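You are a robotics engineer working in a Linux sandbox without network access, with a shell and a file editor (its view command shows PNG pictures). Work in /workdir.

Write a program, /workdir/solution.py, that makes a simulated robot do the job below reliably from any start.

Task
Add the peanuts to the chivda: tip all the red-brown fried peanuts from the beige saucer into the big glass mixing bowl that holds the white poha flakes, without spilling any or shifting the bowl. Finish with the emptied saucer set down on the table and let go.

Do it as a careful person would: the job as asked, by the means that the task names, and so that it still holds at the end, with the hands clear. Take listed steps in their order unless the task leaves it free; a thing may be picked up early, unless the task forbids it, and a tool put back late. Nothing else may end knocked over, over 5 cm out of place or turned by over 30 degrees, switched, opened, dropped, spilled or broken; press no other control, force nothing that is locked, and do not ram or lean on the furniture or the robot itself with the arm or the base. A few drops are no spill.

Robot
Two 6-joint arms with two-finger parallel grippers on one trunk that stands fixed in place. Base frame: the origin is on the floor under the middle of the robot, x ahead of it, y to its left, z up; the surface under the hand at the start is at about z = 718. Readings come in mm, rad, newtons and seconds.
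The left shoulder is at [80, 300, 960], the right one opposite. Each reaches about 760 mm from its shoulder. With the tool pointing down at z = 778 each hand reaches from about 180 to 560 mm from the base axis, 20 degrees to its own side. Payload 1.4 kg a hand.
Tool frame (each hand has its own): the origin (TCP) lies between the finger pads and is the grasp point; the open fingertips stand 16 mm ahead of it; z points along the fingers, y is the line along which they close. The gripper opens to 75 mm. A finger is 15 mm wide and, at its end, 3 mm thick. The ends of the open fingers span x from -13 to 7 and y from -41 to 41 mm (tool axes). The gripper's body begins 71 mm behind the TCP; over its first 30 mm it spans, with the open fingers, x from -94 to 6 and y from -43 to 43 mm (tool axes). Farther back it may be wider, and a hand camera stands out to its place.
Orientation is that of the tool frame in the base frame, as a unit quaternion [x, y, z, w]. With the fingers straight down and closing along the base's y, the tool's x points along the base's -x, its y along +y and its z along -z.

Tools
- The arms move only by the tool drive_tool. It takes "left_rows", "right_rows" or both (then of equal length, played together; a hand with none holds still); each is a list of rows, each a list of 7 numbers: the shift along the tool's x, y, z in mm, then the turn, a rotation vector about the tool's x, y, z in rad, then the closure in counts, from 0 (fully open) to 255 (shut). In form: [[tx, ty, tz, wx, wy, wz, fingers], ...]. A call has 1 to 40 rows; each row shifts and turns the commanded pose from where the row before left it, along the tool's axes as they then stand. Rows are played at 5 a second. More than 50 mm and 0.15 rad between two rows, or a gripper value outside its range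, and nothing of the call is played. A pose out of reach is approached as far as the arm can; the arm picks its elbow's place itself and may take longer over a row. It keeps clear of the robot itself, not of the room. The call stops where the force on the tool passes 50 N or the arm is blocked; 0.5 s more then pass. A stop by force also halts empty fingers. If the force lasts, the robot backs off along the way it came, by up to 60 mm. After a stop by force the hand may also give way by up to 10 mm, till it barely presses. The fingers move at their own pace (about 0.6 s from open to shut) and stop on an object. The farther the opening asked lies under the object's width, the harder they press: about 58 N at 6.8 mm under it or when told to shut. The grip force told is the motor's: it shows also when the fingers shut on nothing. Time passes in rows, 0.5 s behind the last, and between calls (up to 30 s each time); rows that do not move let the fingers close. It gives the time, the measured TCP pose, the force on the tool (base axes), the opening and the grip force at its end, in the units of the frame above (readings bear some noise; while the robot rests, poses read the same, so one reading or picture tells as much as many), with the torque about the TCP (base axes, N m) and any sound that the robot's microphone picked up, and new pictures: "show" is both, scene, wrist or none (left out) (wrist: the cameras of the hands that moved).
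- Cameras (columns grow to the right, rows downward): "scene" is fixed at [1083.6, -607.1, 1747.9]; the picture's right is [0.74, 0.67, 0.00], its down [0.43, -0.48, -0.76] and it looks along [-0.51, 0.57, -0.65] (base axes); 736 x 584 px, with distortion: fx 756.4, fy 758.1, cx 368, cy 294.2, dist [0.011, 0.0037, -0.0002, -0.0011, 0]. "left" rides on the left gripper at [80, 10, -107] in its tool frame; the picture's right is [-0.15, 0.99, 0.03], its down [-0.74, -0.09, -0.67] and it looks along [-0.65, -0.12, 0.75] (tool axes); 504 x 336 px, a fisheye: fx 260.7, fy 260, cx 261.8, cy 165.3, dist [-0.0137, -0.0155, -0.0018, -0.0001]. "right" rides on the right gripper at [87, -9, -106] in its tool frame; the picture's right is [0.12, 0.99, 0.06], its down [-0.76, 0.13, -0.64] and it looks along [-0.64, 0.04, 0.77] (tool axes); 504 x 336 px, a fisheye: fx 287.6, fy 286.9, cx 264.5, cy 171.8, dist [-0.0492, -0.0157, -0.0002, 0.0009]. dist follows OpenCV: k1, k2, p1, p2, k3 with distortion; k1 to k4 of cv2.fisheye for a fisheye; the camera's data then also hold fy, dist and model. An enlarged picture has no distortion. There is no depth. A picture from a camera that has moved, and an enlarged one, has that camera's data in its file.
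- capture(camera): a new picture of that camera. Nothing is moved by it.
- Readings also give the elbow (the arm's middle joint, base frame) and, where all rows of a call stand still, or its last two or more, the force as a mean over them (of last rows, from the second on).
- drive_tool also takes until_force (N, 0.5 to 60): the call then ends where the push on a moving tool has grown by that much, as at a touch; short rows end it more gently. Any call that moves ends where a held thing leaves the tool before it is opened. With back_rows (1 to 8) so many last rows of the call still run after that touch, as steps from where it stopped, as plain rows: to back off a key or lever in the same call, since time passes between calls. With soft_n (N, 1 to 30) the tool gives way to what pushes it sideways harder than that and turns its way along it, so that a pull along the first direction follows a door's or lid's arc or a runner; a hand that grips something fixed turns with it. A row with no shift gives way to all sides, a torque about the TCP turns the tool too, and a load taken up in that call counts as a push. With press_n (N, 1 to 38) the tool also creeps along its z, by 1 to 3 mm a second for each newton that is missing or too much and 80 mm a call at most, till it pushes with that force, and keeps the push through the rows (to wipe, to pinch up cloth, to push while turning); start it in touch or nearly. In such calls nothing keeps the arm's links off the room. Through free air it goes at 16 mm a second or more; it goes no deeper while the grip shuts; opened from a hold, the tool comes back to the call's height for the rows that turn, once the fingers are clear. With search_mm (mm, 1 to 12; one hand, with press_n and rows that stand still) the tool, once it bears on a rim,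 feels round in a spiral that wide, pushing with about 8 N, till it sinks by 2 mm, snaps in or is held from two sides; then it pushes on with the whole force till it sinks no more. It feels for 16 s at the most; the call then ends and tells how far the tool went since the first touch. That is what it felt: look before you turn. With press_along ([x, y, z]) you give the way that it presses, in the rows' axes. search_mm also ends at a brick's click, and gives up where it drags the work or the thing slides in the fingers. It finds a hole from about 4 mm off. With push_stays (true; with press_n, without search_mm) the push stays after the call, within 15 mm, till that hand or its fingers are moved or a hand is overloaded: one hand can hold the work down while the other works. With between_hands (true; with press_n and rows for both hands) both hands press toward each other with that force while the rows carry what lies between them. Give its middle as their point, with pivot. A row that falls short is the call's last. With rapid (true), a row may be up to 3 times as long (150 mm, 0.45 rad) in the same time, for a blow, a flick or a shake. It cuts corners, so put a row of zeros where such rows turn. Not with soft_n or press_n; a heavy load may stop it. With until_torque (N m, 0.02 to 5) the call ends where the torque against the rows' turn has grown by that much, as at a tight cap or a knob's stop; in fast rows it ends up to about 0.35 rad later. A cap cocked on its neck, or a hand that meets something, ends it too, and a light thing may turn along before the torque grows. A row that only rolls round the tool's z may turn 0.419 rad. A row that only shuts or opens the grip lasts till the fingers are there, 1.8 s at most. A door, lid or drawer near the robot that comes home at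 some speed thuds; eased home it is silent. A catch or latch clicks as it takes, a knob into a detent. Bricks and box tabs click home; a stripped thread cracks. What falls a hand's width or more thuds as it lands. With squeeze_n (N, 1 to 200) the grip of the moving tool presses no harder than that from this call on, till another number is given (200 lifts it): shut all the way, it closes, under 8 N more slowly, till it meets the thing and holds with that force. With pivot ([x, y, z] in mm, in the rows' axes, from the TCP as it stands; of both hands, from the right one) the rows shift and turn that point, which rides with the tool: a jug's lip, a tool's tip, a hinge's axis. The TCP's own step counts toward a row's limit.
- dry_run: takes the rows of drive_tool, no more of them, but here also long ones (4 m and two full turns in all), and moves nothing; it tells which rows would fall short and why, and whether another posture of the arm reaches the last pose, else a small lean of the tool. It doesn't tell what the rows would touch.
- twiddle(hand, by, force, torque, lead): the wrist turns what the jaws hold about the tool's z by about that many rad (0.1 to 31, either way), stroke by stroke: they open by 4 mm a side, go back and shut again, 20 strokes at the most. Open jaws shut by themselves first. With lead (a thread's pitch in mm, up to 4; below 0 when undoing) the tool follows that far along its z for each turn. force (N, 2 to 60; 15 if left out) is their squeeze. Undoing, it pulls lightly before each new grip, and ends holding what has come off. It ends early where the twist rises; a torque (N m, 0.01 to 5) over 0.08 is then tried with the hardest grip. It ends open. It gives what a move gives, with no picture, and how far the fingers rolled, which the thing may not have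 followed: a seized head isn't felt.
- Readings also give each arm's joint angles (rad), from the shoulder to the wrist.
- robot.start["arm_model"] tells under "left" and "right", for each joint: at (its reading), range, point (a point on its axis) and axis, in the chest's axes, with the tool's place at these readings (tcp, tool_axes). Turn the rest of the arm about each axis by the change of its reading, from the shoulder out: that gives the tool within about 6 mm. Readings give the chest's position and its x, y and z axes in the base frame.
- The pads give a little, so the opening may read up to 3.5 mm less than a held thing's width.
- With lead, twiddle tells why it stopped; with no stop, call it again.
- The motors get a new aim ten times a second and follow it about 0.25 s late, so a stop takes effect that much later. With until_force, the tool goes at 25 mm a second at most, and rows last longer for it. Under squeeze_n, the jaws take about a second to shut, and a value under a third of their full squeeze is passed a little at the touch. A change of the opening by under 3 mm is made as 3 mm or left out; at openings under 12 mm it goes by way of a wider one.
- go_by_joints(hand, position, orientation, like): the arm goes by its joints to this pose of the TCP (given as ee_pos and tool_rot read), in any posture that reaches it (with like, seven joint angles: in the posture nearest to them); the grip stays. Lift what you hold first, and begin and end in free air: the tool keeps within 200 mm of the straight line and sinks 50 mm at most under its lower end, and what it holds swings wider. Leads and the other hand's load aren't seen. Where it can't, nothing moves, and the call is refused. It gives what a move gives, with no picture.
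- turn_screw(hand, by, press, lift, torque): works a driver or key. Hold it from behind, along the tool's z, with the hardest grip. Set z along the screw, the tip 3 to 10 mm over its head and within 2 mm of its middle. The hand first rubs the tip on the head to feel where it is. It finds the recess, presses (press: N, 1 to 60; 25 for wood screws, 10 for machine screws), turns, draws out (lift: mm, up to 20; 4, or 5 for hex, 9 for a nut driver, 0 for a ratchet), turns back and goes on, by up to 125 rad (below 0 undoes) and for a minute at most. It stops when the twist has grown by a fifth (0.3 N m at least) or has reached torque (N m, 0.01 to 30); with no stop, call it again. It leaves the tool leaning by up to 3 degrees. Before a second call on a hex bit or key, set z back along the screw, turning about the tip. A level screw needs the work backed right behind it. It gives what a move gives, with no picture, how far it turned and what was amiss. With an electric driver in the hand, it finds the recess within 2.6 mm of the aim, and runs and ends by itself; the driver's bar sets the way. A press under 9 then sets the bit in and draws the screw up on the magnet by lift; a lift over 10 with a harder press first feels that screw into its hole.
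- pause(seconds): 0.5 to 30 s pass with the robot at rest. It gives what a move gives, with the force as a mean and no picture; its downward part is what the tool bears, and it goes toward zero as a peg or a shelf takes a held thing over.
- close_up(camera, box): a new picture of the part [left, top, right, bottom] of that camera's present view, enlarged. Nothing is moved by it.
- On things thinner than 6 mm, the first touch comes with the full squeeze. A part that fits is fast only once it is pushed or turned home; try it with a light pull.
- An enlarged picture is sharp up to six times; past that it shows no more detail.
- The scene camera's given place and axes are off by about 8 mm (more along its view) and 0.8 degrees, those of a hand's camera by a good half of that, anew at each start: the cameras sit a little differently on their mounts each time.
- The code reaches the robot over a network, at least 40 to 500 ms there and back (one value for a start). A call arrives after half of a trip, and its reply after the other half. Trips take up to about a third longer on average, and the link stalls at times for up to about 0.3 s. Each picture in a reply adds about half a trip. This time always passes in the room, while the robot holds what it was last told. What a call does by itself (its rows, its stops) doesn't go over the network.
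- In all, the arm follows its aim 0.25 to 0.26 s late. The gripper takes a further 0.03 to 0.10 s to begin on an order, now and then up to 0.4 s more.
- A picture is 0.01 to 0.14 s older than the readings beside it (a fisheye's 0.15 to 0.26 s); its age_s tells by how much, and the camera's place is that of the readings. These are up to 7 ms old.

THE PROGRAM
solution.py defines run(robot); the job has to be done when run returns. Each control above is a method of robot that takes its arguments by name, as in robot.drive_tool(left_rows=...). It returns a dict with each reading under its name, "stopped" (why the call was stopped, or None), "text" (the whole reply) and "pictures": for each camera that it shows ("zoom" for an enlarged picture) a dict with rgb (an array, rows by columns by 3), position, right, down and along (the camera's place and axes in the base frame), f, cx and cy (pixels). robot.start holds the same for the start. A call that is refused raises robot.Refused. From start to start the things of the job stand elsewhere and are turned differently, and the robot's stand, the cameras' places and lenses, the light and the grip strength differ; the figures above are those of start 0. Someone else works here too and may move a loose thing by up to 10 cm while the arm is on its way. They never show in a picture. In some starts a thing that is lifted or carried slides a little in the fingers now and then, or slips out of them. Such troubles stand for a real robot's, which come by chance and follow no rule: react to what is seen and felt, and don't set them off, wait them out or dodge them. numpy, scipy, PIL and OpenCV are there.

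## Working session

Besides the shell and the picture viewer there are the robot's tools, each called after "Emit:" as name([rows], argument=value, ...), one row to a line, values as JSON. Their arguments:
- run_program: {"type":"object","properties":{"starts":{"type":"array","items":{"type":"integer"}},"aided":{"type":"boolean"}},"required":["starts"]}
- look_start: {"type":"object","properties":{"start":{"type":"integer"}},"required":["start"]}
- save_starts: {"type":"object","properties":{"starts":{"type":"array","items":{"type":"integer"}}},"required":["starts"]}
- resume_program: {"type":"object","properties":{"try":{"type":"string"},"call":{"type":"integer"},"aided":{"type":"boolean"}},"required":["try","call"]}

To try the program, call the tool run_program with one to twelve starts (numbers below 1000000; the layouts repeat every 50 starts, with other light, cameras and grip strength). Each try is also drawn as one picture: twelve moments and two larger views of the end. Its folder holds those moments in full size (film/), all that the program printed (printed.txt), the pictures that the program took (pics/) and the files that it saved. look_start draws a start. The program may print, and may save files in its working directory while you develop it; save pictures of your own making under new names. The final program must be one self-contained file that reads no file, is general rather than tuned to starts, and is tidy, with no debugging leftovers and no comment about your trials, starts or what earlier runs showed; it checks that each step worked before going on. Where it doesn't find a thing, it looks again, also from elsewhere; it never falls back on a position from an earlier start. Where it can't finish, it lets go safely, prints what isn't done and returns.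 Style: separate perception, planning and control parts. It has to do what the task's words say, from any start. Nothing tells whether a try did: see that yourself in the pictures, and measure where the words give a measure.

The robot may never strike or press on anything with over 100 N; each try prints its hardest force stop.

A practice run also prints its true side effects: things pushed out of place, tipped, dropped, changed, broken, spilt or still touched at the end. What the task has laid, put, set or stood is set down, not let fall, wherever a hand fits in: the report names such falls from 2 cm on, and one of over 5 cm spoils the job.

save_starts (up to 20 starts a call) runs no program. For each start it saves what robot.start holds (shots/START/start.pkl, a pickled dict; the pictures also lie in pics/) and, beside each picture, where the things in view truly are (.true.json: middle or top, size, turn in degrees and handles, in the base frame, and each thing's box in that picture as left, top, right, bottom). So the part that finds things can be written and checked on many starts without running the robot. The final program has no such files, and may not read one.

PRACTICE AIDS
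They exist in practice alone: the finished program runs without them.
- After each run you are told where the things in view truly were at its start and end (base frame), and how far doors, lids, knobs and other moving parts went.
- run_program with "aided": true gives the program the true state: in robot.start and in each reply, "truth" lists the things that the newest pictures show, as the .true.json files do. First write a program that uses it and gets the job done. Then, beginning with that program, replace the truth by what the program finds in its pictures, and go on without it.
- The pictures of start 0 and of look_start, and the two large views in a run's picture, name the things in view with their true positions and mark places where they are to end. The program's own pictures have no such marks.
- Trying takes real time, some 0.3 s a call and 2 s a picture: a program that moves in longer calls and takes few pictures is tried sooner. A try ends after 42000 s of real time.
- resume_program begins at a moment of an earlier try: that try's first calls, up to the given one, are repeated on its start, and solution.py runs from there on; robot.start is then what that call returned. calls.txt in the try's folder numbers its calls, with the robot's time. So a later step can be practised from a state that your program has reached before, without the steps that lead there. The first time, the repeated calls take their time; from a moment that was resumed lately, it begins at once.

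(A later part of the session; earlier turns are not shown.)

```bash
cd /workdir && cat src/d_plan.py src/e_control.py
```

```text
# ======================================================================================
# Planning
# ======================================================================================

WALL = 45 * DEG     # slope of the saucer's wall
WALL_LENGTH = 0.45  # from its edge to its foot, in radii
LEEWAY = 22.5       # how far short of that foot the TCP stays, so that the outer finger clears the table
SHALLOW = 9.0       # how far back from the grip the fingers can shut without catching a peanut
PAD = 6.0           # how far the middle of the pads lies beside the TCP, away from the camera
INSET = 2.2         # how far the middle of the wall lies inside the traced edge
NEAR = 39.0         # how far back from the grip the fingers are lined up with the wall
LIFT = 20.0         # how high over its place the saucer is held to be looked at
HOVER = (64.0, 35.0)                                # how far back and up from the grip the approach begins
CAMERA = np.array([83.0, 0.0, -106.0])              # about where a hand's camera sits, in the tool frame
FREE_SIGHT = unit(np.array([-0.47, 0.0, 0.88]))     # and where it looks past the fingers

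# The tipping motion: tilt of the saucer, height of its lip over the bowl's rim, how far the lip stays
# short of the bowl's middle along the pouring direction, and how much it matters that it is there.
TILTS = np.arange(0, 150, 10) * DEG
LIP_HEIGHT = np.interp(TILTS / DEG, [0, 20, 40, 60, 90, 120, 140], [64, 42, 24, 12, 6, 12, 24])
LIP_BACK = np.interp(TILTS / DEG, [0, 20, 40, 60, 140], [-30, -10, 10, 16, 2])
LIP_WEIGHT = np.interp(TILTS / DEG, [0, 20, 50], [0.02, 0.1, 1.0])

# To the fingers the wall is a ring of flats: their number, the opening (mm) on the middle of one,
# and how much wider that is toward the corner, where the squeeze bears on a wedge.
FLATS, FLAT_OPENING = 16, 3.85
WEDGE = np.array([0, 1.5, 3, 5, 7.5, 11.25]) * DEG, [0, 0.1, 0.5, 1.2, 1.55, 1.7]

Hold = namedtuple("Hold", "side centre rot")           # the saucer's pose in the tool frame
Pour = namedtuple("Pour", "cost directions shorts lips")
Grip = namedtuple("Grip", "cost heading")


def usual_hold(side, radius):
    """The saucer pinched by its wall, with the camera to the left (side 1) or right (side -1).

    The saucer's frame lies in the middle of its rim, with x away from the fingers and z up.
    """
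    z = np.array([np.cos(WALL), 0, -np.sin(WALL)])
    x = np.array([0.0, side, 0])
    rot = np.array([x, np.cross(z, x), z])
    return Hold(side, rot @ [radius, 0, 0] - [PAD, side * INSET, WALL_LENGTH * radius - LEEWAY], rot)


def tool_pose(hold, centre, rot):
    """The tool pose that puts a held saucer at this centre and rotation."""
    tool = rot @ hold.rot.T
    return centre - tool @ hold.centre, tool


def backed_off(pose, back, rise=0.0):
    return pose[0] - back * pose[1][..., 2] + rise * UP, pose[1]


def bowl_gap(points, bowl):
    """Distance of points from the bowl's wall and from the board under it."""
    flat = np.stack([norm((points - bowl.centre)[..., :2]) - bowl.radius, points[..., 2] - bowl.centre[2]], -1)
    wall = segment_gap(flat, np.zeros(2), np.array([-0.2, -0.8]) * bowl.radius)
    return np.minimum(wall - BEAD * bowl.radius, flat[..., 1] + bowl.radius)


def shortfall(value, wanted, scale):
    return (np.maximum(wanted - value, 0) / scale) ** 2


def strain(chain, q):
    """Cost of postures near the joints' limits or near a stretched elbow."""
    return shortfall(chain.margin(q), 0.18, 0.04) + shortfall(q[..., 2] - chain.KINK, 0.5, 0.25)


def fit_joints(chain, poses, point=np.zeros(3)):
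    """Joints for tool poses. Where these lie past a joint's limit, a point of the tool frame keeps its place best."""
    def errors(q, position, rot):
        reached, turned = chain.pose(q)
        return np.r_[reached - position + (turned - rot) @ point, 80 * rotvec_of(turned @ rot.T)]

    bounds = chain.low + 0.03, chain.high - 0.03
    exact = chain.solve(poses)
    q = np.clip(exact, *bounds)
    for i in np.ndindex(q.shape[:-1]):
        if np.any(q[i] != exact[i]):
            q[i] = least_squares(errors, q[i], bounds=bounds, args=(poses[0][i], poses[1][i]), ftol=1e-4).x
    return q


def pour_poses(side, radius, bowl, stage, direction, short, lip):
    """Saucer poses (centre, rotation) at stages of the tipping, which may lie between those of TILTS.

    It pours along direction, displaced by short, over the point of its rim that is lip away from the fingers.
    """
    tilt, height, back = (np.interp(stage, np.arange(len(TILTS)), table) for table in (TILTS, LIP_HEIGHT, LIP_BACK))
    tipped = about(2, direction) @ about(1, tilt)
    aim = bowl.centre + short + height[..., None] * UP - back[..., None] * heading(direction)
    return aim - radius * tipped[..., 0], tipped @ about(2, side * (lip - np.pi))


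def cheapest_path(costs, axes):
    """Cheapest run through a grid of costs for each stage, where a step costs its squared length on the axes."""
    totals = [costs[0]]
    for cost in costs[1:]:
        total = totals[-1]
        for i, axis in enumerate(axes):
            total = np.moveaxis((np.moveaxis(total, i, -1)[..., None, :] + (axis[:, None] - axis) ** 2).min(-1), -1, i)
        totals.append(total + cost)
    path, steps = [], 0
    for total in totals[::-1]:
        path.insert(0, np.unravel_index(np.argmin(total + steps), total.shape))
        steps = sum((grid - grid[path[0]]) ** 2 for grid in np.meshgrid(*axes, indexing="ij"))
    return totals[-1].min(), np.array(path)


def plan_pour(chain, hold, radius, bowl):
    """The best way to tip the saucer sideways over the bowl, with the hand clear of it and on its near side."""
    outward = bearing(bowl.centre - chain.base)
    directions = outward + hold.side * np.arange(48, 180, 8) * DEG
    shorts = np.array([0.0, 8, 16, 24, 33, 44, 56, 70, 90])
    lips = np.arange(76, 175, 8) * DEG
    stage, direction, short, lip = np.ix_(np.arange(len(TILTS)), directions, shorts, lips)
    centre, rot = pour_poses(hold.side, radius, bowl, stage, direction, -short[..., None] * heading(outward), lip)
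    tool = tool_pose(hold, centre, rot)
    balls = placed(tool, HAND_BALLS[:, :3])
    hand_gap = (bowl_gap(balls, bowl) - HAND_BALLS[:, 3]).min(-1)
    saucer_gap = bowl_gap(placed((centre, rot[..., :1, :, :]), saucer_shell(radius)), bowl).min(-1)
    sideways = abs((balls - bowl.centre) @ heading(outward + np.pi / 2)).max(-1)
    costs = (strain(chain, chain.solve(tool)) + shortfall(hand_gap, 30, 6) + shortfall(saucer_gap, 18, 4)
             + LIP_WEIGHT[stage] * (short / 14) ** 2 + shortfall(-sideways, -110, 35)
             + shortfall(lip, 100 * DEG, 40 * DEG))
    cost, path = cheapest_path(costs, [directions / (22 * DEG), shorts / 28, lips / (22 * DEG)])
    return Pour(cost, directions[path[:, 0]], -shorts[path[:, 1], None] * heading(outward), lips[path[:, 2]])


def pour_path(pour, hold, radius, bowl, stages):
    """Tool poses at the given stages of a planned pour."""
    def at(values):
        return np.interp(stages, np.arange(len(TILTS)), gaussian_filter1d(values, 0.6, mode="nearest"))

    short = np.stack([at(column) for column in pour.shorts.T], -1)
    return tool_pose(hold, *pour_poses(hold.side, radius, bowl, stages, at(pour.directions), short, at(pour.lips)))


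def trunk_gap(chain, q):
    """Distance of the hand from its own upper arm and from the beam that carries the arms."""
    balls = placed(chain.pose(q), HAND_BALLS[:, :3])
    beam = norm(np.maximum(abs(balls - [30, 0, chain.base[2] - 110]) - [100, abs(chain.base[1]) + 100, 45], 0))
    links = chain.links(q)
    own = segment_gap(balls, links[..., :1, :] - 40 * UP, links[..., 1:2, :]) - 45
    return (np.minimum(beam, own) - HAND_BALLS[:, 3]).min(-1)


def headroom(chain, q, table, bowl):
    """How far the hand is above the low things on the table, the bowl and the tall things behind that."""
    balls = placed(chain.pose(q), HAND_BALLS[:, :3])
    offset = balls - bowl.centre
    tops = table + 40 + ramp(norm(offset[..., :2]), bowl.radius + 110, bowl.radius + 50) * (bowl.centre[2] - table - 30)
    tops = np.maximum(tops, table + 230 * ramp(offset @ heading(bearing(bowl.centre - chain.base)), -110, -30))
    return (balls[..., 2] - HAND_BALLS[:, 3] - tops).min(-1)


def grip_costs(chain, hold, saucer, headings):
    """How ill it suits the arm to pinch the saucer's wall from each of these headings."""
    swing = hold.side * wrap(headings - bearing(saucer.centre - chain.base))
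    grip = tool_pose(hold, saucer.centre, about(2, headings))
    costs = ((swing - 15 * DEG) / (40 * DEG)) ** 2
    for back, rise in ((0, 0), (NEAR, 0), HOVER, (0, 80)):
        q = chain.solve(backed_off(grip, back, rise))
        costs = costs + strain(chain, q) + shortfall(trunk_gap(chain, q), 50, 10)
    return costs


def plan_grip(chain, hold, saucer):
    """The best heading from which to pinch the saucer's wall."""
    headings = bearing(saucer.centre - chain.base) + hold.side * np.arange(-40, 135, 5) * DEG
    costs = grip_costs(chain, hold, saucer, headings)
    return Grip(costs.min(), headings[costs.argmin()])


def choose_flat(chain, hold, saucer, flat):
    """The heading of this flat of the wall, or of one next to it where that suits the arm much better."""
    steps = np.array([0, -1, 1])
    headings = flat + steps * 2 * np.pi / FLATS
    return headings[np.argmin(grip_costs(chain, hold, saucer, headings) + 1.5 * abs(steps))]


def plan_seat(angles, openings):
    """From the openings felt at angles round the rim: how far round from the last the pads would lie flat (0: there)."""
    def wedge(offset):
        return np.interp(abs(wrap(offset * FLATS)) / FLATS, *WEDGE)

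    steps = np.linspace(-np.pi, np.pi, 60, endpoint=False) / FLATS
    step, bias, slop, angle = np.ix_(steps, np.linspace(-0.9, 0.9, 19), np.linspace(-1.5, 1.5, 7) * DEG, angles - angles[-1])
    excess = wedge(angle + slop - step)
    fits = np.exp(-0.5 * ((FLAT_OPENING + bias + excess - openings) / 0.18) ** 2) + 0.01
    odds = fits[..., -1:] * fits[..., :-1].mean(2, keepdims=True).prod(3, keepdims=True) * np.exp(-0.5 * (bias / 0.3) ** 2)
    best = steps[np.argmin(np.minimum(wedge(steps[:, None] - steps), 0.8) @ odds.sum((1, 2, 3)))]
    there = np.sum(odds * excess[..., -1:]) < 0.3 * odds.sum() or abs(best) < DEG
    return 0.0 if there else best


def plan_look(chain, target, table, bowl, roll=0.0):
    """Joints at which the hand's camera looks down at a point, past the fingers."""
    lean, distance = (a.ravel() for a in np.meshgrid(np.arange(110, 215, 5) * DEG, np.arange(230, 500, 20)))
    rot = about(2, bearing(target - chain.base)) @ about(1, lean) @ about(2, roll)
    sight = rot @ FREE_SIGHT
    q = chain.solve((target - rot @ CAMERA - distance[:, None] * sight, rot))
    cost = (strain(chain, q) + shortfall(trunk_gap(chain, q), 70, 10) + shortfall(headroom(chain, q, table, bowl), 65, 8)
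            + ((distance - 250) / 100) ** 2 + shortfall(-sight[:, 2], 0.9, 0.15))
    return q[cost.argmin()]


def plan_travel(chain, start, end, table, bowl):
    """A joint path for the empty hand, arched as far as needed to clear what stands on the table."""
    t = np.linspace(0, 1, 30)[:, None]
    position, rot = chain.pose(start + t * (end - start))
    arches = np.array([0.0, 25, 50, 80, 120])
    paths = chain.solve((position + arches[:, None, None] * np.sin(np.pi * t) * UP, rot))
    paths = np.clip(paths, chain.low, chain.high)
    costs = shortfall(headroom(chain, paths, table, bowl), 45, 15) + shortfall(trunk_gap(chain, paths), 50, 10)
    return paths[np.argmin(costs.sum(1) + arches / 10)]


def rest_posture(yaw):
    """Folded up, with the hand high and pointing down."""
    return np.array([yaw, -0.1, 1.45, 1.3, 0.0, 0.0])


def plan_parking(chain, targets, other_base, camera):
    """A rest posture that leaves the other arm its way to the targets and the fixed camera its view."""
    yaws = np.arange(-20, 85, 10) * DEG
    q = np.array([rest_posture(chain.outward * yaw) for yaw in yaws])
    points = np.concatenate([chain.links(q)[:, 1:], placed(chain.pose(q), HAND_BALLS[[0, -1], :3])], 1)
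    cost = (yaws / (60 * DEG)) ** 2
    for target in targets:
        cost += shortfall(segment_gap(points[..., :2], other_base[:2], target[:2]).min(1), 300, 25)
        cost += shortfall(segment_gap(points, camera, target).min(1), 170, 60)
    return q[cost.argmin()]


def plan_carry(chain, hold, start, end):
    """Tool poses that take the level saucer between two poses, moving sideways only at the greater height."""
    t = np.linspace(0, 1, 40)
    first, last = start[0] - chain.base, end[0] - chain.base
    rising = last[2] > first[2]
    upward = np.sin(np.pi / 2 * ramp(t, 0, 0.5)) if rising else 1 - np.sin(np.pi / 2 * ramp(t, 1, 0.5))
    onward = (1 - np.cos(np.pi * (ramp(t, 0.1, 1) if rising else ramp(t, 0, 0.9)))) / 2
    reach = norm(first[:2]) + onward * (norm(last[:2]) - norm(first[:2]))
    centre = reach[:, None] * heading(bearing(first) + onward * wrap(bearing(last) - bearing(first)))
    centre[:, 2] = first[2] + upward * (last[2] - first[2])
    return tool_pose(hold, chain.base + centre, turn(onward[:, None] * rotvec_of(end[1] @ start[1].T)) @ start[1])


def choose_hand(chains, saucer, bowl):
    """(cost, hand, side) of the best way to do the job with any of these arms."""
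    options = []
    for hand, chain in chains.items():
        for side in (1, -1):
            hold = usual_hold(side, saucer.radius)
            cost = plan_grip(chain, hold, saucer).cost + plan_pour(chain, hold, saucer.radius, bowl).cost
            options.append((cost, hand, side))
    return min(options)


# ======================================================================================
# Control
# ======================================================================================

FULL_OPENING = 75.0
ROWS_A_SECOND, ROWS_A_CALL, ROW_SHIFT, ROW_TURN = 5, 40, 48.0, 0.145

Pace = namedtuple("Pace", "speed spin")     # mm/s and rad/s at the most
BRISK, STEADY, SLOW = Pace(200.0, 0.68), Pace(110.0, 0.4), Pace(35.0, 0.2)


class Setback(Exception):
    """A step did not work; the message says what was seen or felt."""


class Arm:
    """Plays joint paths on one arm. It aims ahead by the lag that friction and a load cause, and learns that lag."""

    FRICTION = np.array([0.18, 0.48, 0.33, 0.4, 0.35, 0.25]) * DEG
    STIFFNESS = np.array([80.0, 80, 80, 14, 14, 14])     # N m/rad

    def __init__(self, robot, hand):
        self.robot, self.hand, self.chain = robot, hand, Chain(hand, robot.start)
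        self.joints, self.opening = self.state(robot.start)
        self.aim, self.sense, self.asked_opening = self.joints, np.zeros(6), FULL_OPENING
        self.load, self.load_point = 0.0, np.zeros(3)
        # What is learnt: each joint's lag beyond the usual friction, and the weight (N) of a full load.
        self.model = np.r_[np.zeros(6), 2.4]
        self.cov = np.diag(np.r_[[0.3 * DEG] * 6, 0.6] ** 2)

    def state(self, reply):
        return self.chain.joints(reply[self.hand + "_joint angles"]), reply[self.hand + "_opening"]

    def lag_terms(self, q):
        sag = self.load * self.chain.levers(q, self.load_point) / self.STIFFNESS
        return np.column_stack([np.eye(6), -sag])

    def lag(self, q):
        return self.sense * self.FRICTION + self.lag_terms(q) @ self.model

    def learn(self):
        news = self.aim - self.joints - self.lag(self.joints)
        self.cov += np.diag(np.r_[[0.1 * DEG] * 6, 0.12 * self.load] ** 2)
        self.model, self.cov = kalman(self.model, self.cov, self.lag_terms(self.joints), news, 0.2 * DEG)

    def rows_to(self, aim, opening):
        """Rows that take the commanded pose on to these joints."""
        start, end = self.chain.pose(self.aim), self.chain.pose(aim)
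        shift, twist = (end[0] - start[0]) @ start[1], rotvec_of(start[1].T @ end[1])
        count = int(max(norm(shift) / ROW_SHIFT, norm(twist) / ROW_TURN)) + 1
        self.aim, self.asked_opening = aim, opening
        closure = 255 * (1 - opening / FULL_OPENING)
        return [np.r_[shift @ turn(i * twist / count) / count, twist / count, closure].tolist() for i in range(count)]

    def play(self, rows, **options):
        for first in range(0, len(rows), ROWS_A_CALL):
            reply = self.robot.drive_tool(**{self.hand + "_rows": rows[first:first + ROWS_A_CALL]}, **options)
            self.joints, self.opening = self.state(reply)
            if reply["stopped"]:
                self.aim, self.sense = self.joints, np.zeros(6)
                self.cov[:6, :6] += np.eye(6) * DEG ** 2
                raise Setback(f"the {self.hand} arm was stopped: {reply['stopped']}")

    def follow(self, path, pace, load=None, free=True):
        """Eases along a joint path from where the arm is, while its share of the load changes to the given one."""
        path = path + np.linspace(1, 0, len(path))[:, None] * (self.joints - path[0])
        position, rot = self.chain.pose(path)
        turns = np.maximum(norm(rotvec_of(rot[1:] @ np.swapaxes(rot[:-1], 1, 2))), abs(np.diff(path, axis=0)).max(1) / 1.5)
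        times = np.r_[0, np.cumsum(np.maximum(norm(np.diff(position, axis=0)) / pace.speed, turns / pace.spin) + 1e-6)]
        load_from, load_to = self.load, self.load if load is None else load
        count = 3 + int(ROWS_A_SECOND * np.pi / 2 * max(times[-1], abs(load_to - load_from)))
        rows, last = [], self.joints
        for share in (1 - np.cos(np.pi * np.arange(1, count + 1) / count)) / 2:
            q = np.array([np.interp(share * times[-1], times, column) for column in path.T])
            self.sense = np.clip(self.sense + (q - last) / (0.06 * DEG), -1, 1)
            self.load, last = load_from + share * (load_to - load_from), q
            rows += self.rows_to(np.clip(q + self.lag(q), self.chain.low, self.chain.high), self.asked_opening)
        self.play(rows + self.rows_to(self.aim, self.asked_opening))
        if free:
            self.learn()

    def grip(self, opening, **options):
        self.play(2 * self.rows_to(self.aim, opening), **options)

    def wait(self, seconds):
        self.joints, self.opening = self.state(self.robot.pause(seconds=seconds))
```

```bash
cd /workdir && cat src/b_see.py src/c_belief.py
```

```text
# ======================================================================================
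# Perception
# ======================================================================================

SAUCER, BOWL = "saucer", "bowl"
HANDS = ("left", "right")
USUAL_TABLE = 785.0
USUAL_RADIUS = {SAUCER: 71.0, BOWL: 85.5}    # the bowl's is that of the middle of its rim's bead
HEIGHT = {SAUCER: 0.38, BOWL: 1.26}          # of the rim over the table, in radii (the bowl is on a board)
BEAD = 0.038                                 # half the thickness of the bowl's rim, in radii

# The saucer's outside from top to foot: radius and depth, in radii of its rim.
PROFILE = ((0.965, 0), (0.995, 0.035), (0.83, 0.21), (0.64, 0.38))

# The outline of a shut finger, as the hand's camera sees it, in the tool frame; and how far off that camera may be.
FINGER_OUTLINE = np.array([[7, 20.1, -45], [7, 9.4, -20], [7, 5.2, -5], [7, 2.3, 14.3], [7, 0, 14.3],
                           [-8.8, 0, 14.3], [-19.4, 0, 0], [-37.6, 0, -30]])
CAMERA_DOUBT = 3.5

# A traced rim: its circle, the parameters of that, rays to its edge (camera axes), the share of the whole
# rim that was found, and the share of its visible part.
Sighting = namedtuple("Sighting", "circle x rays share clarity")


class View:
    """A picture with its camera."""

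    def __init__(self, picture):
        self.rgb = cv2.GaussianBlur(np.asarray(picture["rgb"], np.float32), (0, 0), 0.6)
        self.hidden = np.zeros(self.rgb.shape[:2], np.uint8)
        self.position = np.array(picture["position"], float)
        self.rot = turn(rotvec_of(np.column_stack([picture[axis] for axis in ("right", "down", "along")])))
        self.focal = np.array([picture["f"], picture.get("fy", picture["f"])], float)
        self.middle = np.array([picture["cx"], picture["cy"]], float)
        self.fisheye = picture.get("model") == "fisheye"
        self.dist = np.array(picture.get("dist", np.zeros(5)), float)

    def seen_from(self, position, rot):
        view = copy(self)
        view.position, view.rot = position, rot
        return view

    def project(self, points):
        """Pixels of the points, and which of them lie in the picture."""
        x, y, z = np.moveaxis((points - self.position) @ self.rot, -1, 0)
        off = np.hypot(x, y) + 1e-9
        angle = np.arctan2(off, z)
        if self.fisheye:
            scale = angle * np.polyval([*self.dist[3::-1], 1], np.minimum(angle, 1.3) ** 2) / off
            x, y = x * scale, y * scale
        else:
            k1, k2, p1, p2, k3 = self.dist
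            x, y = x / np.maximum(z, 1), y / np.maximum(z, 1)
            r2 = np.minimum(x * x + y * y, 1)
            scale = 1 + r2 * (k1 + r2 * (k2 + r2 * k3))
            x, y = (x * scale + 2 * p1 * x * y + p2 * (r2 + 2 * x * x),
                    y * scale + 2 * p2 * x * y + p1 * (r2 + 2 * y * y))
        pixels = np.clip(np.stack([x, y], -1) * self.focal + self.middle, -5000, 5000).astype(np.float32)
        inside = np.all((pixels > 1) & (pixels < np.array(self.rgb.shape[1::-1]) - 2), -1) & (angle < 1.05)
        return pixels, inside

    def outline(self, points):
        """Mask of the pixels that the convex hull of the points covers."""
        hull = cv2.convexHull(self.project(points)[0].round().astype(np.int32))
        return cv2.fillConvexPoly(np.zeros_like(self.hidden), hull, 1)

    def without(self, points):
        """This view, less what the body with these corners hides."""
        view = copy(self)
        view.hidden = self.hidden | self.outline(points)
        return view

    def colours(self, points):
        """Colours at a grid of points, and which of them can be seen."""
        pixels, inside = self.project(points)
        return (cv2.remap(self.rgb, pixels, None, cv2.INTER_LINEAR, borderMode=cv2.BORDER_REPLICATE),
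                inside & (cv2.remap(self.hidden, pixels, None, cv2.INTER_NEAREST) == 0))


def without_fingers(view, tool, opening):
    corners = np.array([[x, opening / 2 + y, z] for z, xs, ys in ((15, (-12, 7), (-1, 4)), (-71, (-45, 7), (-1, 30)))
                        for x in xs for y in ys])
    return view.without(placed(tool, corners)).without(placed(tool, corners * [1, -1, 1]))


def without_arm(view, chain, q):
    ball = unit(np.array([[x, y, z] for x in (-1, 0, 1) for y in (-1, 0, 1) for z in (-1, 0, 1)], float))
    links, hand = chain.links(q), placed(chain.pose(q), HAND_BALLS[:, :3])[:, None] + HAND_BALLS[:, 3:, None] * ball
    for part in [links[i:i + 2, None] + 42 * ball for i in range(3)] + [hand[2:-3], hand[-3:]]:
        view = view.without(part.reshape(-1, 3))
    return view


def tones(rgb):
    """Log brightness and warmth. Their differences depend little on exposure and colour cast."""
    log = np.log(rgb + 12)
    return log.mean(-1), log[..., 0] - log[..., 2]


def likeness(view, kind, circle):
    """How well the colours inside, on and outside a circle fit this vessel's rim, from 0 to 1."""
    shares = (0.84, 0.9, 0.95, 0.975, 1.0, 1.025, 1.05, 1.15, 1.25)
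    spokes = circle_points(circle, 72) - circle.centre
    rgb, seen = view.colours(circle.centre + np.multiply.outer(shares, spokes))
    if seen[4].mean() < 0.3:
        return 0.0
    light, warm = tones(rgb[:, seen[4]])
    inner, on, outer = warm[:2].mean(0), warm[2:7].min(0), warm[7:].mean(0)
    if kind == SAUCER:
        # A beige wall: somewhat warmer than the table around it, and no darker.
        return (ramp(np.percentile(inner - outer, 35), 0.03, 0.14) * ramp(np.median(inner - outer), 0.8, 0.55)
                * ramp(np.median(light[:2] - light[7:]), -0.25, 0.05))
    # A colourless rim, through which and around which the wooden board shows.
    return ramp(np.percentile(inner - on, 60), 0.03, 0.15) * ramp(np.percentile(outer - on, 75), 0.03, 0.15)


def edge_field(rgb, blur):
    """Edges as complex numbers: their size (up to 1) is the edge's strength, their angle twice its direction."""
    tensor = sum(((cv2.Scharr(a, -1, 1, 0) + 1j * cv2.Scharr(a, -1, 0, 1)) / 32) ** 2 for a in tones(rgb))
    real, imag, size = (cv2.GaussianBlur(a, (0, 0), blur) for a in (tensor.real, tensor.imag, abs(tensor)))
    return ((real + 1j * imag) / (size + 0.04 ** 2)).astype(np.complex64)


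def ring_scores(rgb, seen, radii):
    """For each radius and centre in a top view: how much of that ring runs along edges."""
    field = edge_field(rgb, 1.0) * seen
    pad = int(max(radii)) + 3
    shape = [fft.next_fast_len(n + 2 * pad) for n in field.shape]
    spectrum = fft.fft2(field, shape)
    grid = np.arange(-pad, pad + 1)
    grid = grid[None] + 1j * grid[:, None]
    scores = []
    for radius in radii:
        weight = np.clip(1 - abs(abs(grid) - radius), 0, 1)
        kernel = (weight / weight.sum() * np.exp(-2j * np.angle(grid))).astype(np.complex64)
        full = fft.ifft2(spectrum * fft.fft2(kernel, shape)).real
        scores.append(full[pad:pad + field.shape[0], pad:pad + field.shape[1]])
    return np.array(scores)


def find_rings(view, kind, guess, span, cell=2.5):
    """Level circles within span of a guessed one that may be this vessel's rim, the likeliest first."""
    radii = guess.radius * np.arange(0.79, 1.25, 0.03)
    grid = np.arange(-span - 1.5 * guess.radius, span + 1.5 * guess.radius, cell)
    points = guess.centre + np.stack(np.broadcast_arrays(grid[None], grid[:, None], 0), -1)
    rgb, seen = view.colours(points)
    if seen.sum() < 400:
        return []
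    rows, columns = np.flatnonzero(seen.any(1)), np.flatnonzero(seen.any(0))
    part = np.s_[max(rows[0] - 15, 0):rows[-1] + 15, max(columns[0] - 15, 0):columns[-1] + 15]
    scores = ring_scores(rgb[part], seen[part], radii / cell)
    peaks = np.argwhere((scores == maximum_filter(scores, (3, 5, 5))) & (scores > 0.2))
    found = []
    for i, y, x in peaks[np.argsort(-scores[tuple(peaks.T)])][:150]:
        circle = Circle(points[part][y, x], UP, radii[i])
        found.append((scores[i, y, x] * likeness(view, kind, circle), circle))
    return [circle for score, circle in sorted(found, key=lambda item: -item[0]) if score > 0.18][:5]


def rim_response(kind, rgb, step, radius, grain):
    """How much each sample of colour profiles that run outward across a rim looks like that rim."""
    def smoothed(a, width, order=0):
        return gaussian_filter1d(a, width / step, axis=1, order=order, mode="nearest")

    def shifted(a, distance):
        return a[:, np.clip(np.arange(a.shape[1]) + int(round(distance / step)), 0, a.shape[1] - 1)]

    change = smoothed(rgb, grain, order=1) * (2.5 * grain / step) / (smoothed(rgb, 4 * grain) + 12)
    light, warm = change.mean(-1), change[..., 0] - change[..., 2]
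    if kind == SAUCER:
        edge = np.maximum(-light, 0.5 * light) + np.maximum(-2 * warm, 0.7 * warm)
        return edge / (edge + 0.5)
    edge = np.hypot(light, warm)
    edge = edge / (edge + 0.25)
    half = BEAD * radius
    warmth = smoothed(tones(rgb)[1], 0.4 * half)
    dip = (shifted(warmth, 1.8 * half) + shifted(warmth, -1.8 * half)) / 2 - warmth
    return 0.6 * np.sqrt(shifted(edge, half) * shifted(edge, -half)) + 0.4 * np.tanh(dip / 0.25)


def rim_misses(rays, origin, circle):
    """Angle by which each ray from the origin passes outside a circle."""
    centre, normal, radius = circle.centre - origin, circle.normal, circle.radius
    height, slant = centre @ normal, rays @ normal
    offset = height * rays - slant[:, None] * centre
    outward = unit(offset)
    gradient = height * outward - (outward @ centre + radius * np.sign(slant))[:, None] * normal
    return (norm(offset) - radius * abs(slant)) / norm(gradient)


def circles_near(guess, lean):
    """The family of circles around a guess, by five parameters of about unit size."""
    a, b = plane_axes(guess.normal)
    return lambda x: Circle(guess.centre + 25 * x[:3], unit(guess.normal + lean * (x[3] * a + x[4] * b)), guess.radius)


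def trace_rim(view, kind, family, x, reach):
    """Fits a circle of a family to the rim in a picture, beginning at x, within about reach of it."""
    first = family(x)
    grain = max(0.6, 0.7 * norm(first.centre - view.position) / view.focal[0])
    tolerance = max(1.0, grain) * (1.0 if kind == SAUCER else 1.3)
    step = 0.25
    for width in np.geomspace(reach, 2.5, 4 if reach < 15 else 6):
        points = circle_points(family(x)) - view.position
        across = unit(np.cross(np.roll(points, -1, 0) - np.roll(points, 1, 0), points))
        across *= np.sign(np.sum(across * (points - points.mean(0))))
        offsets = np.arange(-width - 8, width + 8, step)
        samples = points[:, None] + offsets[:, None] * across[:, None]
        rgb, seen = view.colours(samples + view.position)
        visible = seen[:, len(offsets) // 2]
        response = rim_response(kind, rgb, step, first.radius, grain) * seen
        nearness = (1 - 0.3 * (offsets / width) ** 2) * (abs(offsets) <= width)
        best = np.arange(len(points)), np.argmax(gaussian_filter1d(response, 1.0, axis=0, mode="wrap") * nearness, 1)
        clear = (response[best] > 0.27) & visible
        if clear.sum() < 20:
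            return Sighting(first, x, np.zeros((0, 3)), 0.0, 0.0)
        rays, ranges = unit(samples[best][clear]), norm(points[clear])
        weights = ranges / max(0.6 * tolerance, width / 4)
        x = least_squares(lambda x: np.r_[np.arcsinh(rim_misses(rays, view.position, family(x)) * weights), x],
                          x, max_nfev=25).x
    good = abs(rim_misses(rays, view.position, family(x))) * ranges < tolerance
    return Sighting(family(x), x, rays[good] @ view.rot, good.sum() / len(points), good.sum() / visible.sum())


def search_rim(view, kind, guess, span, lean):
    """Sightings of a vessel within span of a guess, the best first. The camera may be off by about lean."""
    found = []
    tips = [(0, 0), (1, 0), (-1, 0), (0, 1), (0, -1)] if lean > 0.05 else [(0, 0)]
    for tip in tips:
        error = turn([tip[0] * lean, tip[1] * lean, 0])
        for ring in find_rings(view.seen_from(view.position, error @ view.rot), kind, guess, span):
            ring = Circle(view.position + (ring.centre - view.position) @ error, UP @ error, ring.radius)
            sighting = trace_rim(view, kind, circles_near(ring, lean), np.zeros(5), 9)
            like = likeness(view, kind, sighting.circle)
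            if sighting.share > 0.45 and sighting.clarity > 0.65 and like > 0.4:
                found.append((sighting.share * sighting.clarity * like, sighting))
        if any(score > 0.7 for score, _ in found):
            break
    return [sighting for _, sighting in sorted(found, key=lambda item: -item[0])]


def saucer_shell(radius, count=24):
    """Points on the saucer's outside, in its own frame: first those of its rim."""
    return np.concatenate([circle_points(Circle(-depth * radius * UP, UP, share * radius), count)
                           for share, depth in PROFILE])


def as_complex(pixels):
    return pixels[..., 0] + 1j * pixels[..., 1]


def fit_outline(view, outlines, count):
    """Finds count parameters, of about unit size, at which an outline runs along the picture's edges.

    outlines gives for rows of parameters their points in the picture and the unit normals there.
    Also tells how much of the outline runs along edges, for the parameters found and for zeros.
    """
    def scores(x):
        spots, normals = outlines(x)
        along = map_coordinates(field, [spots.imag, spots.real], order=1) / normals ** 2
        return along.real.clip(0).mean(1) - 0.004 * norm(x) ** 2

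    edges = edge_field(view.rgb, 0.7) * (view.hidden == 0)
    random = np.random.default_rng(0)
    best = zeros = np.zeros((1, count))
    for spread, blur in ((1.3, 3.0), (0.6, 2.0), (0.35, 1.4), (0.2, 1.0), (0.12, 0.7), (0.06, 0.7)):
        field = gaussian_filter(edges, blur) * max(blur / 1.5, 1)
        x = np.r_[best, zeros, best[np.arange(700) % len(best)] + spread * random.normal(size=(700, count))]
        best = x[np.argsort(-scores(x))[:20]]
    return best[0], *scores(np.r_[best[:1], zeros])


def trace_fingers(view, tool, opening):
    """How far a hand's camera lies from its given place (tool axes), by the outline of the open fingers."""
    def outlines(x):
        spots, ahead = as_complex(view.project(placed(tool, points[:, None] - CAMERA_DOUBT * x[:, None]))[0])
        return spots, 1j * np.exp(1j * np.angle(ahead - spots))

    points = np.concatenate([np.linspace(a, b, int(norm(b - a) / 2.5) + 1, endpoint=False)
                             for a, b in zip(FINGER_OUTLINE, FINGER_OUTLINE[1:])]) + [0, opening / 2, 0]
    points = np.stack([(points[:-1] + points[1:]) / 2, points[1:]])
    points = np.concatenate([points, points * [1, -1, 1]], 1)
    x, score, _ = fit_outline(view, outlines, 3)
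    return CAMERA_DOUBT * x if score > 0.35 else None


def trace_held(view, tool, hold, radius, doubt):
    """The saucer's pose in the fingers, where it may have shifted and turned by about doubt from the given hold."""
    def holds(x):
        swing = turn(x[..., 3:] * doubt[3:])
        return swing @ hold.centre + x[..., :3] * doubt[:3], swing @ hold.rot

    def outlines(x):
        centre, rot = holds(x)
        pixels, _ = view.project(placed((placed(tool, centre), tool[1] @ rot), saucer_shell(radius, 48)))
        points = as_complex(pixels)
        rim = points[:, :48]
        outward = np.exp(1j * np.angle(1j * (np.roll(rim, 1, 1) - np.roll(rim, -1, 1)))).astype(np.complex64)
        outward *= np.sign(((rim - rim.mean(1, keepdims=True)) / outward).real)
        reach = np.stack([outward.real, outward.imag], -1) @ np.swapaxes(pixels, 1, 2)
        return np.hstack([rim, np.take_along_axis(points, reach.argmax(-1), 1)]), np.tile(outward, 2)

    x, new, old = fit_outline(view, outlines, 6)
    if new < old + 0.05:
        return hold
    centre, rot = holds(x)
    return hold._replace(centre=centre, rot=turn_onto(hold.rot[:, 2], rot[:, 2]) @ hold.rot)


def peanut_area(view, saucer):
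    """Area (mm2) of the patches inside the saucer's rim that are much redder than the rest of it."""
    inside = (view.outline(circle_points(saucer._replace(radius=0.9 * saucer.radius))) > 0) & (view.hidden == 0)
    redness = np.log(cv2.GaussianBlur(view.rgb, (0, 0), 1.2) + 12) @ [1, -1.5, 0.5]
    patches = (inside & (redness > np.percentile(redness[inside], 30) + 0.12)).astype(np.uint8)
    patches = cv2.morphologyEx(patches, cv2.MORPH_OPEN, np.ones((5, 5), np.uint8))
    return patches.sum() * (norm(saucer.centre - view.position) / view.focal[0]) ** 2


Shot = namedtuple("Shot", "camera view joints")


class Belief:
    """Kalman filter over both rims (x, y, z, radius) and the errors of the cameras and the arms."""

    SCENE_ERRORS = [10.0] * 3 + [0.7 * DEG] * 3
    ARM_ERRORS = {"zero": np.array([1, 1.2, 1.5, 3, 3, 3]) * DEG, "shift": [8.0, 5.0, 5.0], "tilt": [0.8 * DEG] * 2,
                  "camera": [CAMERA_DOUBT] * 3 + [0.35 * DEG] * 3,
                  "play": np.array([0.25, 0.2, 0.25, 0.35, 0.35, 0.35]) * DEG}
    EDGE_ERROR = 3.0        # of one traced point; generous, since neighbours err alike
    GATE = 25.0

    def __init__(self, chains):
        self.chains, self.known = chains, set()
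        blocks = {SAUCER: [1e3, 1e3, 3, 2.5], BOWL: [1e3, 1e3, 9, 3], "scene": self.SCENE_ERRORS}
        blocks.update({(hand, part): sigma for hand in HANDS for part, sigma in self.ARM_ERRORS.items()})
        ends = np.cumsum([len(sigma) for sigma in blocks.values()])
        self.at = {key: np.arange(end - len(sigma), end) for (key, sigma), end in zip(blocks.items(), ends)}
        self.x, table = np.zeros(ends[-1]), np.zeros(ends[-1])
        for kind, radius in USUAL_RADIUS.items():
            self.x[self.at[kind][2:]] = USUAL_TABLE + HEIGHT[kind] * radius, radius
            table[self.at[kind][2]] = 35.0
        scale = 0.06 * self.x
        self.cov = np.diag(np.concatenate(list(blocks.values())) ** 2) + np.outer(scale, scale) + np.outer(table, table)

    def circle(self, kind, x=None):
        state = (self.x if x is None else x)[self.at[kind]]
        return Circle(state[:3], UP, state[3])

    def table(self):
        """The table's height, taken on the safe side."""
        saucer, z = self.circle(SAUCER), self.at[SAUCER][2]
        return saucer.centre[2] - HEIGHT[SAUCER] * saucer.radius + 1.5 * np.sqrt(self.cov[z, z])

    def chain(self, hand, x=None):
        """The arm as it truly stands for given joint readings."""
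        zero, play, shift, tilt = ((self.x if x is None else x)[self.at[hand, part]]
                                   for part in ("zero", "play", "shift", "tilt"))
        return self.chains[hand].corrected(zero + play, shift, tilt)

    def view(self, shot, x=None):
        """A shot's view from where its camera truly is."""
        x = self.x if x is None else x
        position, rot = shot.view.position, shot.view.rot
        if shot.camera == "scene":
            error = x[self.at["scene"]]
            return shot.view.seen_from(position + error[:3], turn(error[3:]) @ rot)
        error = x[self.at[shot.camera, "camera"]]
        read, true = self.chains[shot.camera].pose(shot.joints), self.chain(shot.camera, x).pose(shot.joints)
        return shot.view.seen_from(true[0] + true[1] @ ((position - read[0]) @ read[1] + error[:3]),
                                   true[1] @ turn(error[3:]) @ read[1].T @ rot)

    def arm_moved(self, hand, change):
        """The play in the joints is taken up anew as they turn."""
        play = self.at[hand, "play"]
        keep = np.ones(len(self.x))
        keep[play] = 0.8 * np.exp(-norm(change) / 0.5)
        self.x, self.cov = self.x * keep, self.cov * np.outer(keep, keep)
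        self.cov[play, play] += (1 - keep[play] ** 2) * self.ARM_ERRORS["play"] ** 2

    def touched(self, kind):
        place = self.at[kind][:2]
        self.cov[place, place] += 3.0 ** 2

    def released(self, kind, position):
        """A vessel has come down somewhere under this position, on the table or on something low."""
        place = self.at[kind][:3]
        self.x[place[:2]] = position[:2]
        self.cov[place, place] += np.square([40.0, 40.0, 10.0])

    def calibrate(self, shot, opening):
        """Learns where a hand's camera sits from the open fingers in its picture."""
        tool = self.chains[shot.camera].pose(shot.joints)
        shift = trace_fingers(shot.view, tool, opening)
        if shift is None:
            return
        lever = FINGER_OUTLINE.mean(0) * [1, 0, 1] - (shot.view.position - tool[0]) @ tool[1]
        terms = np.zeros((3, len(self.x)))
        terms[:, self.at[shot.camera, "camera"]] = np.hstack([np.eye(3), np.cross(np.eye(3), lever).T])
        self.x, self.cov = kalman(self.x, self.cov, terms, shift - terms @ self.x, [0.6, 0.4, 1.0])

    def fused(self, kind, shot, sighting, drift):
        """(surprise, state, covariance) after a sighting, if the vessel may have moved by about drift."""
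        place = self.at[kind][:2]
        keys = ["scene"] if shot.camera == "scene" else [(shot.camera, part) for part in self.ARM_ERRORS]
        used = np.concatenate([self.at[key] for key in [kind] + keys])
        cov, x = self.cov.copy(), self.x.copy()
        cov[place, place] += drift ** 2
        if drift:
            x[place] = sighting.circle.centre[:2]
        weight = norm(sighting.circle.centre - shot.view.position) / self.EDGE_ERROR

        def misses(x, circle=None):
            view = self.view(shot, x)
            return rim_misses(sighting.rays @ view.rot.T, view.position, circle or self.circle(kind, x)) * weight

        own = misses(self.x, sighting.circle)
        for _ in range(4):
            error = misses(x)
            jacobian = np.zeros((len(error), len(x)))
            jacobian[:, used] = np.transpose([misses(x + step) - error for step in np.eye(len(x))[used] / 1e4]) * 1e4
            inverse = np.linalg.inv(jacobian @ cov @ jacobian.T + np.eye(len(error)))
            news = jacobian @ (x - self.x) - error
            gain = cov @ jacobian.T @ inverse
            x = self.x + gain @ news
        rest = np.eye(len(x)) - gain @ jacobian
        return news @ inverse @ news - own @ own, x, rest @ cov @ rest.T + gain @ gain.T

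    def absorb(self, kind, shot, sightings):
        """Takes in the sighting that best fits the vessel, where it was or moved along the table, if any does."""
        options = []
        for sighting in sightings:
            for drift in (0.0, 60.0) if kind in self.known else (60.0,):
                surprise, x, cov = self.fused(kind, shot, sighting, drift)
                reach = min(norm((self.circle(kind, x).centre - chain.base)[:2]) for chain in self.chains.values())
                if surprise < self.GATE and reach < 950:
                    options.append((surprise + 12 * bool(drift) - 30 * sighting.share * sighting.clarity ** 2, x, cov))
        if options:
            _, self.x, self.cov = min(options, key=lambda option: option[0])
            self.known.add(kind)
        return bool(options)

    @staticmethod
    def convincing(view, kind, sighting):
        if sighting.clarity > 0.85:
            return sighting.share > 0.16
        return sighting.clarity > 0.65 and sighting.share > 0.3 and likeness(view, kind, sighting.circle) > 0.15

    def locate(self, kind, shot):
        """Looks for a standing vessel in a shot. Tells whether it was seen."""
        view, guess = self.view(shot), self.circle(kind)
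        lean = 0.015
        if shot.camera != "scene":
            wrist = self.at[shot.camera, "zero"][3:]
            lean = 0.03 + np.sqrt(self.cov[wrist, wrist].mean())
            return self.absorb(kind, shot, search_rim(view, kind, guess, 1200, lean))
        sightings = [trace_rim(view, kind, circles_near(guess, lean), np.zeros(5), 9)]
        if sightings[0].clarity < 0.9 or sightings[0].share < 0.45:
            sightings += search_rim(view, kind, guess, 160, lean)
        return self.absorb(kind, shot, [s for s in sightings if self.convincing(view, kind, s)])
```

```bash
cd /workdir && cat dev/wrap.py tmp/tilts.py tmp/s2.py build.sh; ls; ls runs 2>/dev/null | tail -30
```

```text
# ---------------- development wrapper ----------------
import pickle, traceback, time as _time
np.set_printoptions(suppress=True, precision=1, linewidth=220)
_SA, _BO = 'saucer of fried peanuts', 'glass mixing bowl'
_S = dict(truth={}, t=0, n=0)
class _Rec:
    def __init__(s, robot):
        s._r, s.start, s.Refused, s.log = robot, robot.start, robot.Refused, []
        s._note('start', {}, robot.start)
    def _note(s, name, kw, r):
        d = dict(r)
        d['pictures'] = {c: {k: v for k, v in p.items() if k != 'rgb'} for c, p in (r.get('pictures') or {}).items()}
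        s.log.append((name, kw, d)); _S['n'] = len(s.log) - 1
        for t in r.get('truth') or []: _S['truth'][t['name']] = t
        if 't' in r: _S['t'] = r['t']; _S['last'] = d
    def __getattr__(s, name):
        def call(**kw):
            r = getattr(s._r, name)(**kw); s._note(name, kw, r); return r
        return call
def _p(*a): print(f"[{_S['n']:3d} {_S['t']:5.1f}]", *a)
def _tr(name):
    t = _S['truth'].get(name)
    return None if t is None else (np.array([*t['centre'][:2], t['foot_top_z'][1]], float), t.get('tilt', 0), np.array(t['centre'], float))
def _patch():
    o_move, o_sees, o_hold, o_grip, o_abs, o_th, o_pa = Job.move, Job.sees, Job.check_hold, Arm.grip, Belief.fused, trace_rim, peanut_area
    def move(s, path, pace, **how):
        o_move(s, path, pace, **how); a = s.arm
        _p('move', a.hand[0], 'err', a.chain.pose(a.joints)[0] - a.chain.pose(path[-1])[0], 'dq', (a.joints - path[-1]) / DEG, 'q', (a.joints / DEG).round(), 'W %.2f' % a.model[-1], 'f', _S['last'][a.hand + '_contact_force'], 'op', a.opening)
    F = []
    def fused(s, kind, shot, g, drift):
        r = o_abs(s, kind, shot, g, drift); F.append('(%.2f %.2f d%d s%.1f)' % (g.share, g.clarity, drift, r[0])); return r
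    def sees(s, kind, shot):
        F.clear(); T.clear(); ok = o_sees(s, kind, shot); t = _tr(_SA if kind == SAUCER else _BO); c = s.belief.circle(kind)
        _p('sees', kind, shot.camera, ok, c.centre, 'r %.1f' % c.radius, '' if t is None else c.centre - t[0], ' '.join(F[:4]) or T[:1]); return ok
    T = []
    def trace(*a):
        g = o_th(*a); T.append('%.2f/%.2f' % (g.share, g.clarity)); return g
    def check_hold(s, *a):
        r = o_hold(s, *a); u = usual_hold(s.side, s.saucer.radius); t = _tr(_SA); c, R = s.held
        tcp = ([-PAD, 0, 0] - s.hold.centre) @ s.hold.rot; tcp[0] = -norm(tcp[:2])
        _p('hold', 'bite', np.array([(tcp[0] + s.saucer.radius) * .71 - tcp[2] * .71, (tcp[0] + s.saucer.radius) * .71 + tcp[2] * .71]), 'cx %.1f' % s.hold.centre[0], 'rot', rotvec_of(s.hold.rot @ u.rot.T) / DEG, 'op', s.arm.opening, 'tilt %.1f' % (np.arccos(R[2, 2]) / DEG),
           '' if t is None else f'true {t[1]} err {c - .19 * s.saucer.radius * R[:, 2] - t[2]}', lipinfo(s, t, R)); return r
    def lipinfo(s, t, R):
        b = _tr(_BO)
        if t is None or b is None or not s.tipping: return ''
        r = s.saucer.radius; n = R[:, 2]; c = t[2] + .19 * r * n; d = unit(n * [1, 1, 0]); down = unit(-UP + n * n[2])
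        bowl = Circle(b[0] - 3 * UP, UP, s.bowl.radius); lip = c + r * down - bowl.centre
        balls = placed(s.tool, HAND_BALLS[:, :3]) + c - s.held[0]
        return 'lip %s gap %.0f hand %.0f' % (np.array([lip @ d, lip @ np.cross(UP, d), lip[2]]).round(), bowl_gap(placed((c, R), saucer_shell(r, 48)), bowl).min(), (bowl_gap(balls, bowl) - HAND_BALLS[:, 3]).min())
    def grip(s, o, **k):
        o_grip(s, o, **k); _p('grip', o, s.opening, _S['last'][s.hand + '_gripper_force'])
    o_seat = plan_seat
    def ps(a, o):
        r = o_seat(a, o); t = _S['truth'].get(_SA)
        _p('seat', o[-1], 'step %.1f' % (r / DEG), 'off %.1f' % ((a[-1] / DEG - t['yaw']) % 22.5 - 11.25) if t else ''); return r
    globals()['plan_seat'] = ps
    def pa(*a):
        r = o_pa(*a); _p('peanut area', r); return r
    Job.move, Job.sees, Job.check_hold, Arm.grip, Belief.fused = move, sees, check_hold, grip, fused
    globals()['trace_rim'] = trace; globals()['peanut_area'] = pa
    for name in ('survey', 'prepare', 'approach', 'line_up', 'level', 'put_back', 'let_go', 'check_result'):
        def mk(o, name):
            def f(s, *a):
                _p('==', name, s.arm.hand, s.side, 'zero', s.belief.x[s.belief.at[s.arm.hand, 'zero']] / DEG, 'cam', s.belief.x[s.belief.at[s.arm.hand, 'camera']][:3], 'F', s.arm.model[:6] / DEG * 10); return o(s, *a)
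            return f
        if hasattr(Job, name): setattr(Job, name, mk(getattr(Job, name), name))
_patch()
_run = run
def run(robot):
    _S.update(truth={}, t=0, n=0)
    rec = _Rec(robot)
    try: _run(rec)
    except Exception: print(traceback.format_exc())
    if not (type(robot).__name__ == 'Replay'): pickle.dump(rec.log, open('log.pkl', 'wb'))
    print(' ' * 3000 * (not (type(robot).__name__ == 'Replay')) + 'end', _S['t'])
# montage of the last picture before each try's last pause (tipped), and the one after it (level)
import glob,cv2,numpy as np,sys
t=[]
for r in sys.argv[2:]:
  for d in sorted(glob.glob(f'/workdir/runs/{r}_*')):
    calls=open(d+'/calls.txt').readlines();N=[i for i,l in enumerate(calls) if 'pause' in l]
    if not N: continue
    p=[f for f in sorted(glob.glob(d+'/pics/*.png')) if '/000_' not in f and 'scene' not in f]
    allp=[f for f in sorted(glob.glob(d+'/pics/*.png')) if '/000_' not in f];k=sum('capture' in l for l in calls[:N[-1]+2])
    g=lambda f:(255*(cv2.imread(f)/255)**.7).astype(np.uint8)
    t.append(cv2.putText(np.hstack([g(f)[60:240,170:340] for f in (allp[k-1],allp[min(k+1,len(allp)-1)])]),d.split('/')[-1].replace('start',''),(2,14),0,.5,(0,0,255)))
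t+=[t[0]*0]*(-len(t)%5)
cv2.imwrite(f'/workdir/tmp/{sys.argv[1]}.png',np.vstack([np.hstack(t[i:i+5]) for i in range(0,len(t),5)]))
import sys,re,glob
for d in sys.argv[1:]:
  for f in sorted(glob.glob(f'/workdir/runs/{d}*/printed.txt')):
    t=open(f).read();L=t.split('\n');num=lambda s:[float(x) for x in s.split()]
    H=[l for l in L if '] hold ' in l]
    P=[(num(m[1]),float(m[2]),float(m[3]),float(re.search(r'tilt (\S+)',l)[1])) for l in H for m in [re.search(r'lip \[(.*?)\] gap (\S+) hand (\S+)',l)] if m]
    Q=[p[0] for p in P if p[3]>50]
    print('*',f.split('/')[-2][9:],*[a[0]+b for a,b in re.findall(r'== approach (\w+) (-?1)',t)],t.split()[-1],[l[9:100] for l in L if re.search('Setback|Error|Not done|Stopp',l)] or '','' if 'Done' in t else 'NOT DONE','A',*[x[:3] for x in re.findall(r'peanut area (\S+)',t)],'seat',*re.findall(r'\] seat (\S+)',t),'| b',*['%.0f'%num(re.search(r'bite \[(.*?)\]',l)[1])[0] for l in H], '| gap %d %d lip %s'%(min(p[1] for p in P),min(p[2] for p in P),max(Q,key=lambda q:q[0]**2+q[1]**2)) if Q else '')
#!/bin/bash
cd /workdir && cat src/a_head.py src/b_see.py src/c_belief.py src/d_plan.py src/e_control.py src/f_job.py > tmp/sol.py
cat tmp/sol.py dev/wrap.py > tmp/soldev.py
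if [ "$1" = final ]; then cp tmp/sol.py solution.py; else cp tmp/soldev.py solution.py; fi
python3 -c "import ast;ast.parse(open('/workdir/solution.py').read())"
build.sh
dev
pics
runs
shots
solution.py
src
src_066
src_070
src_081
src_088
src_095
start0
tmp
089_start326
089_start330
089_start337
090_start330
091_start330
092_start337
093_start337
094_start330
095_start101
095_start235
095_start237
095_start302
095_start31
095_start314
095_start326
095_start337
096_start237
097_start237
098_start342
098_start343
098_start344
098_start345
098_start346
098_start347
098_start348
098_start349
098_start350
098_start351
098_start352
098_start353
```

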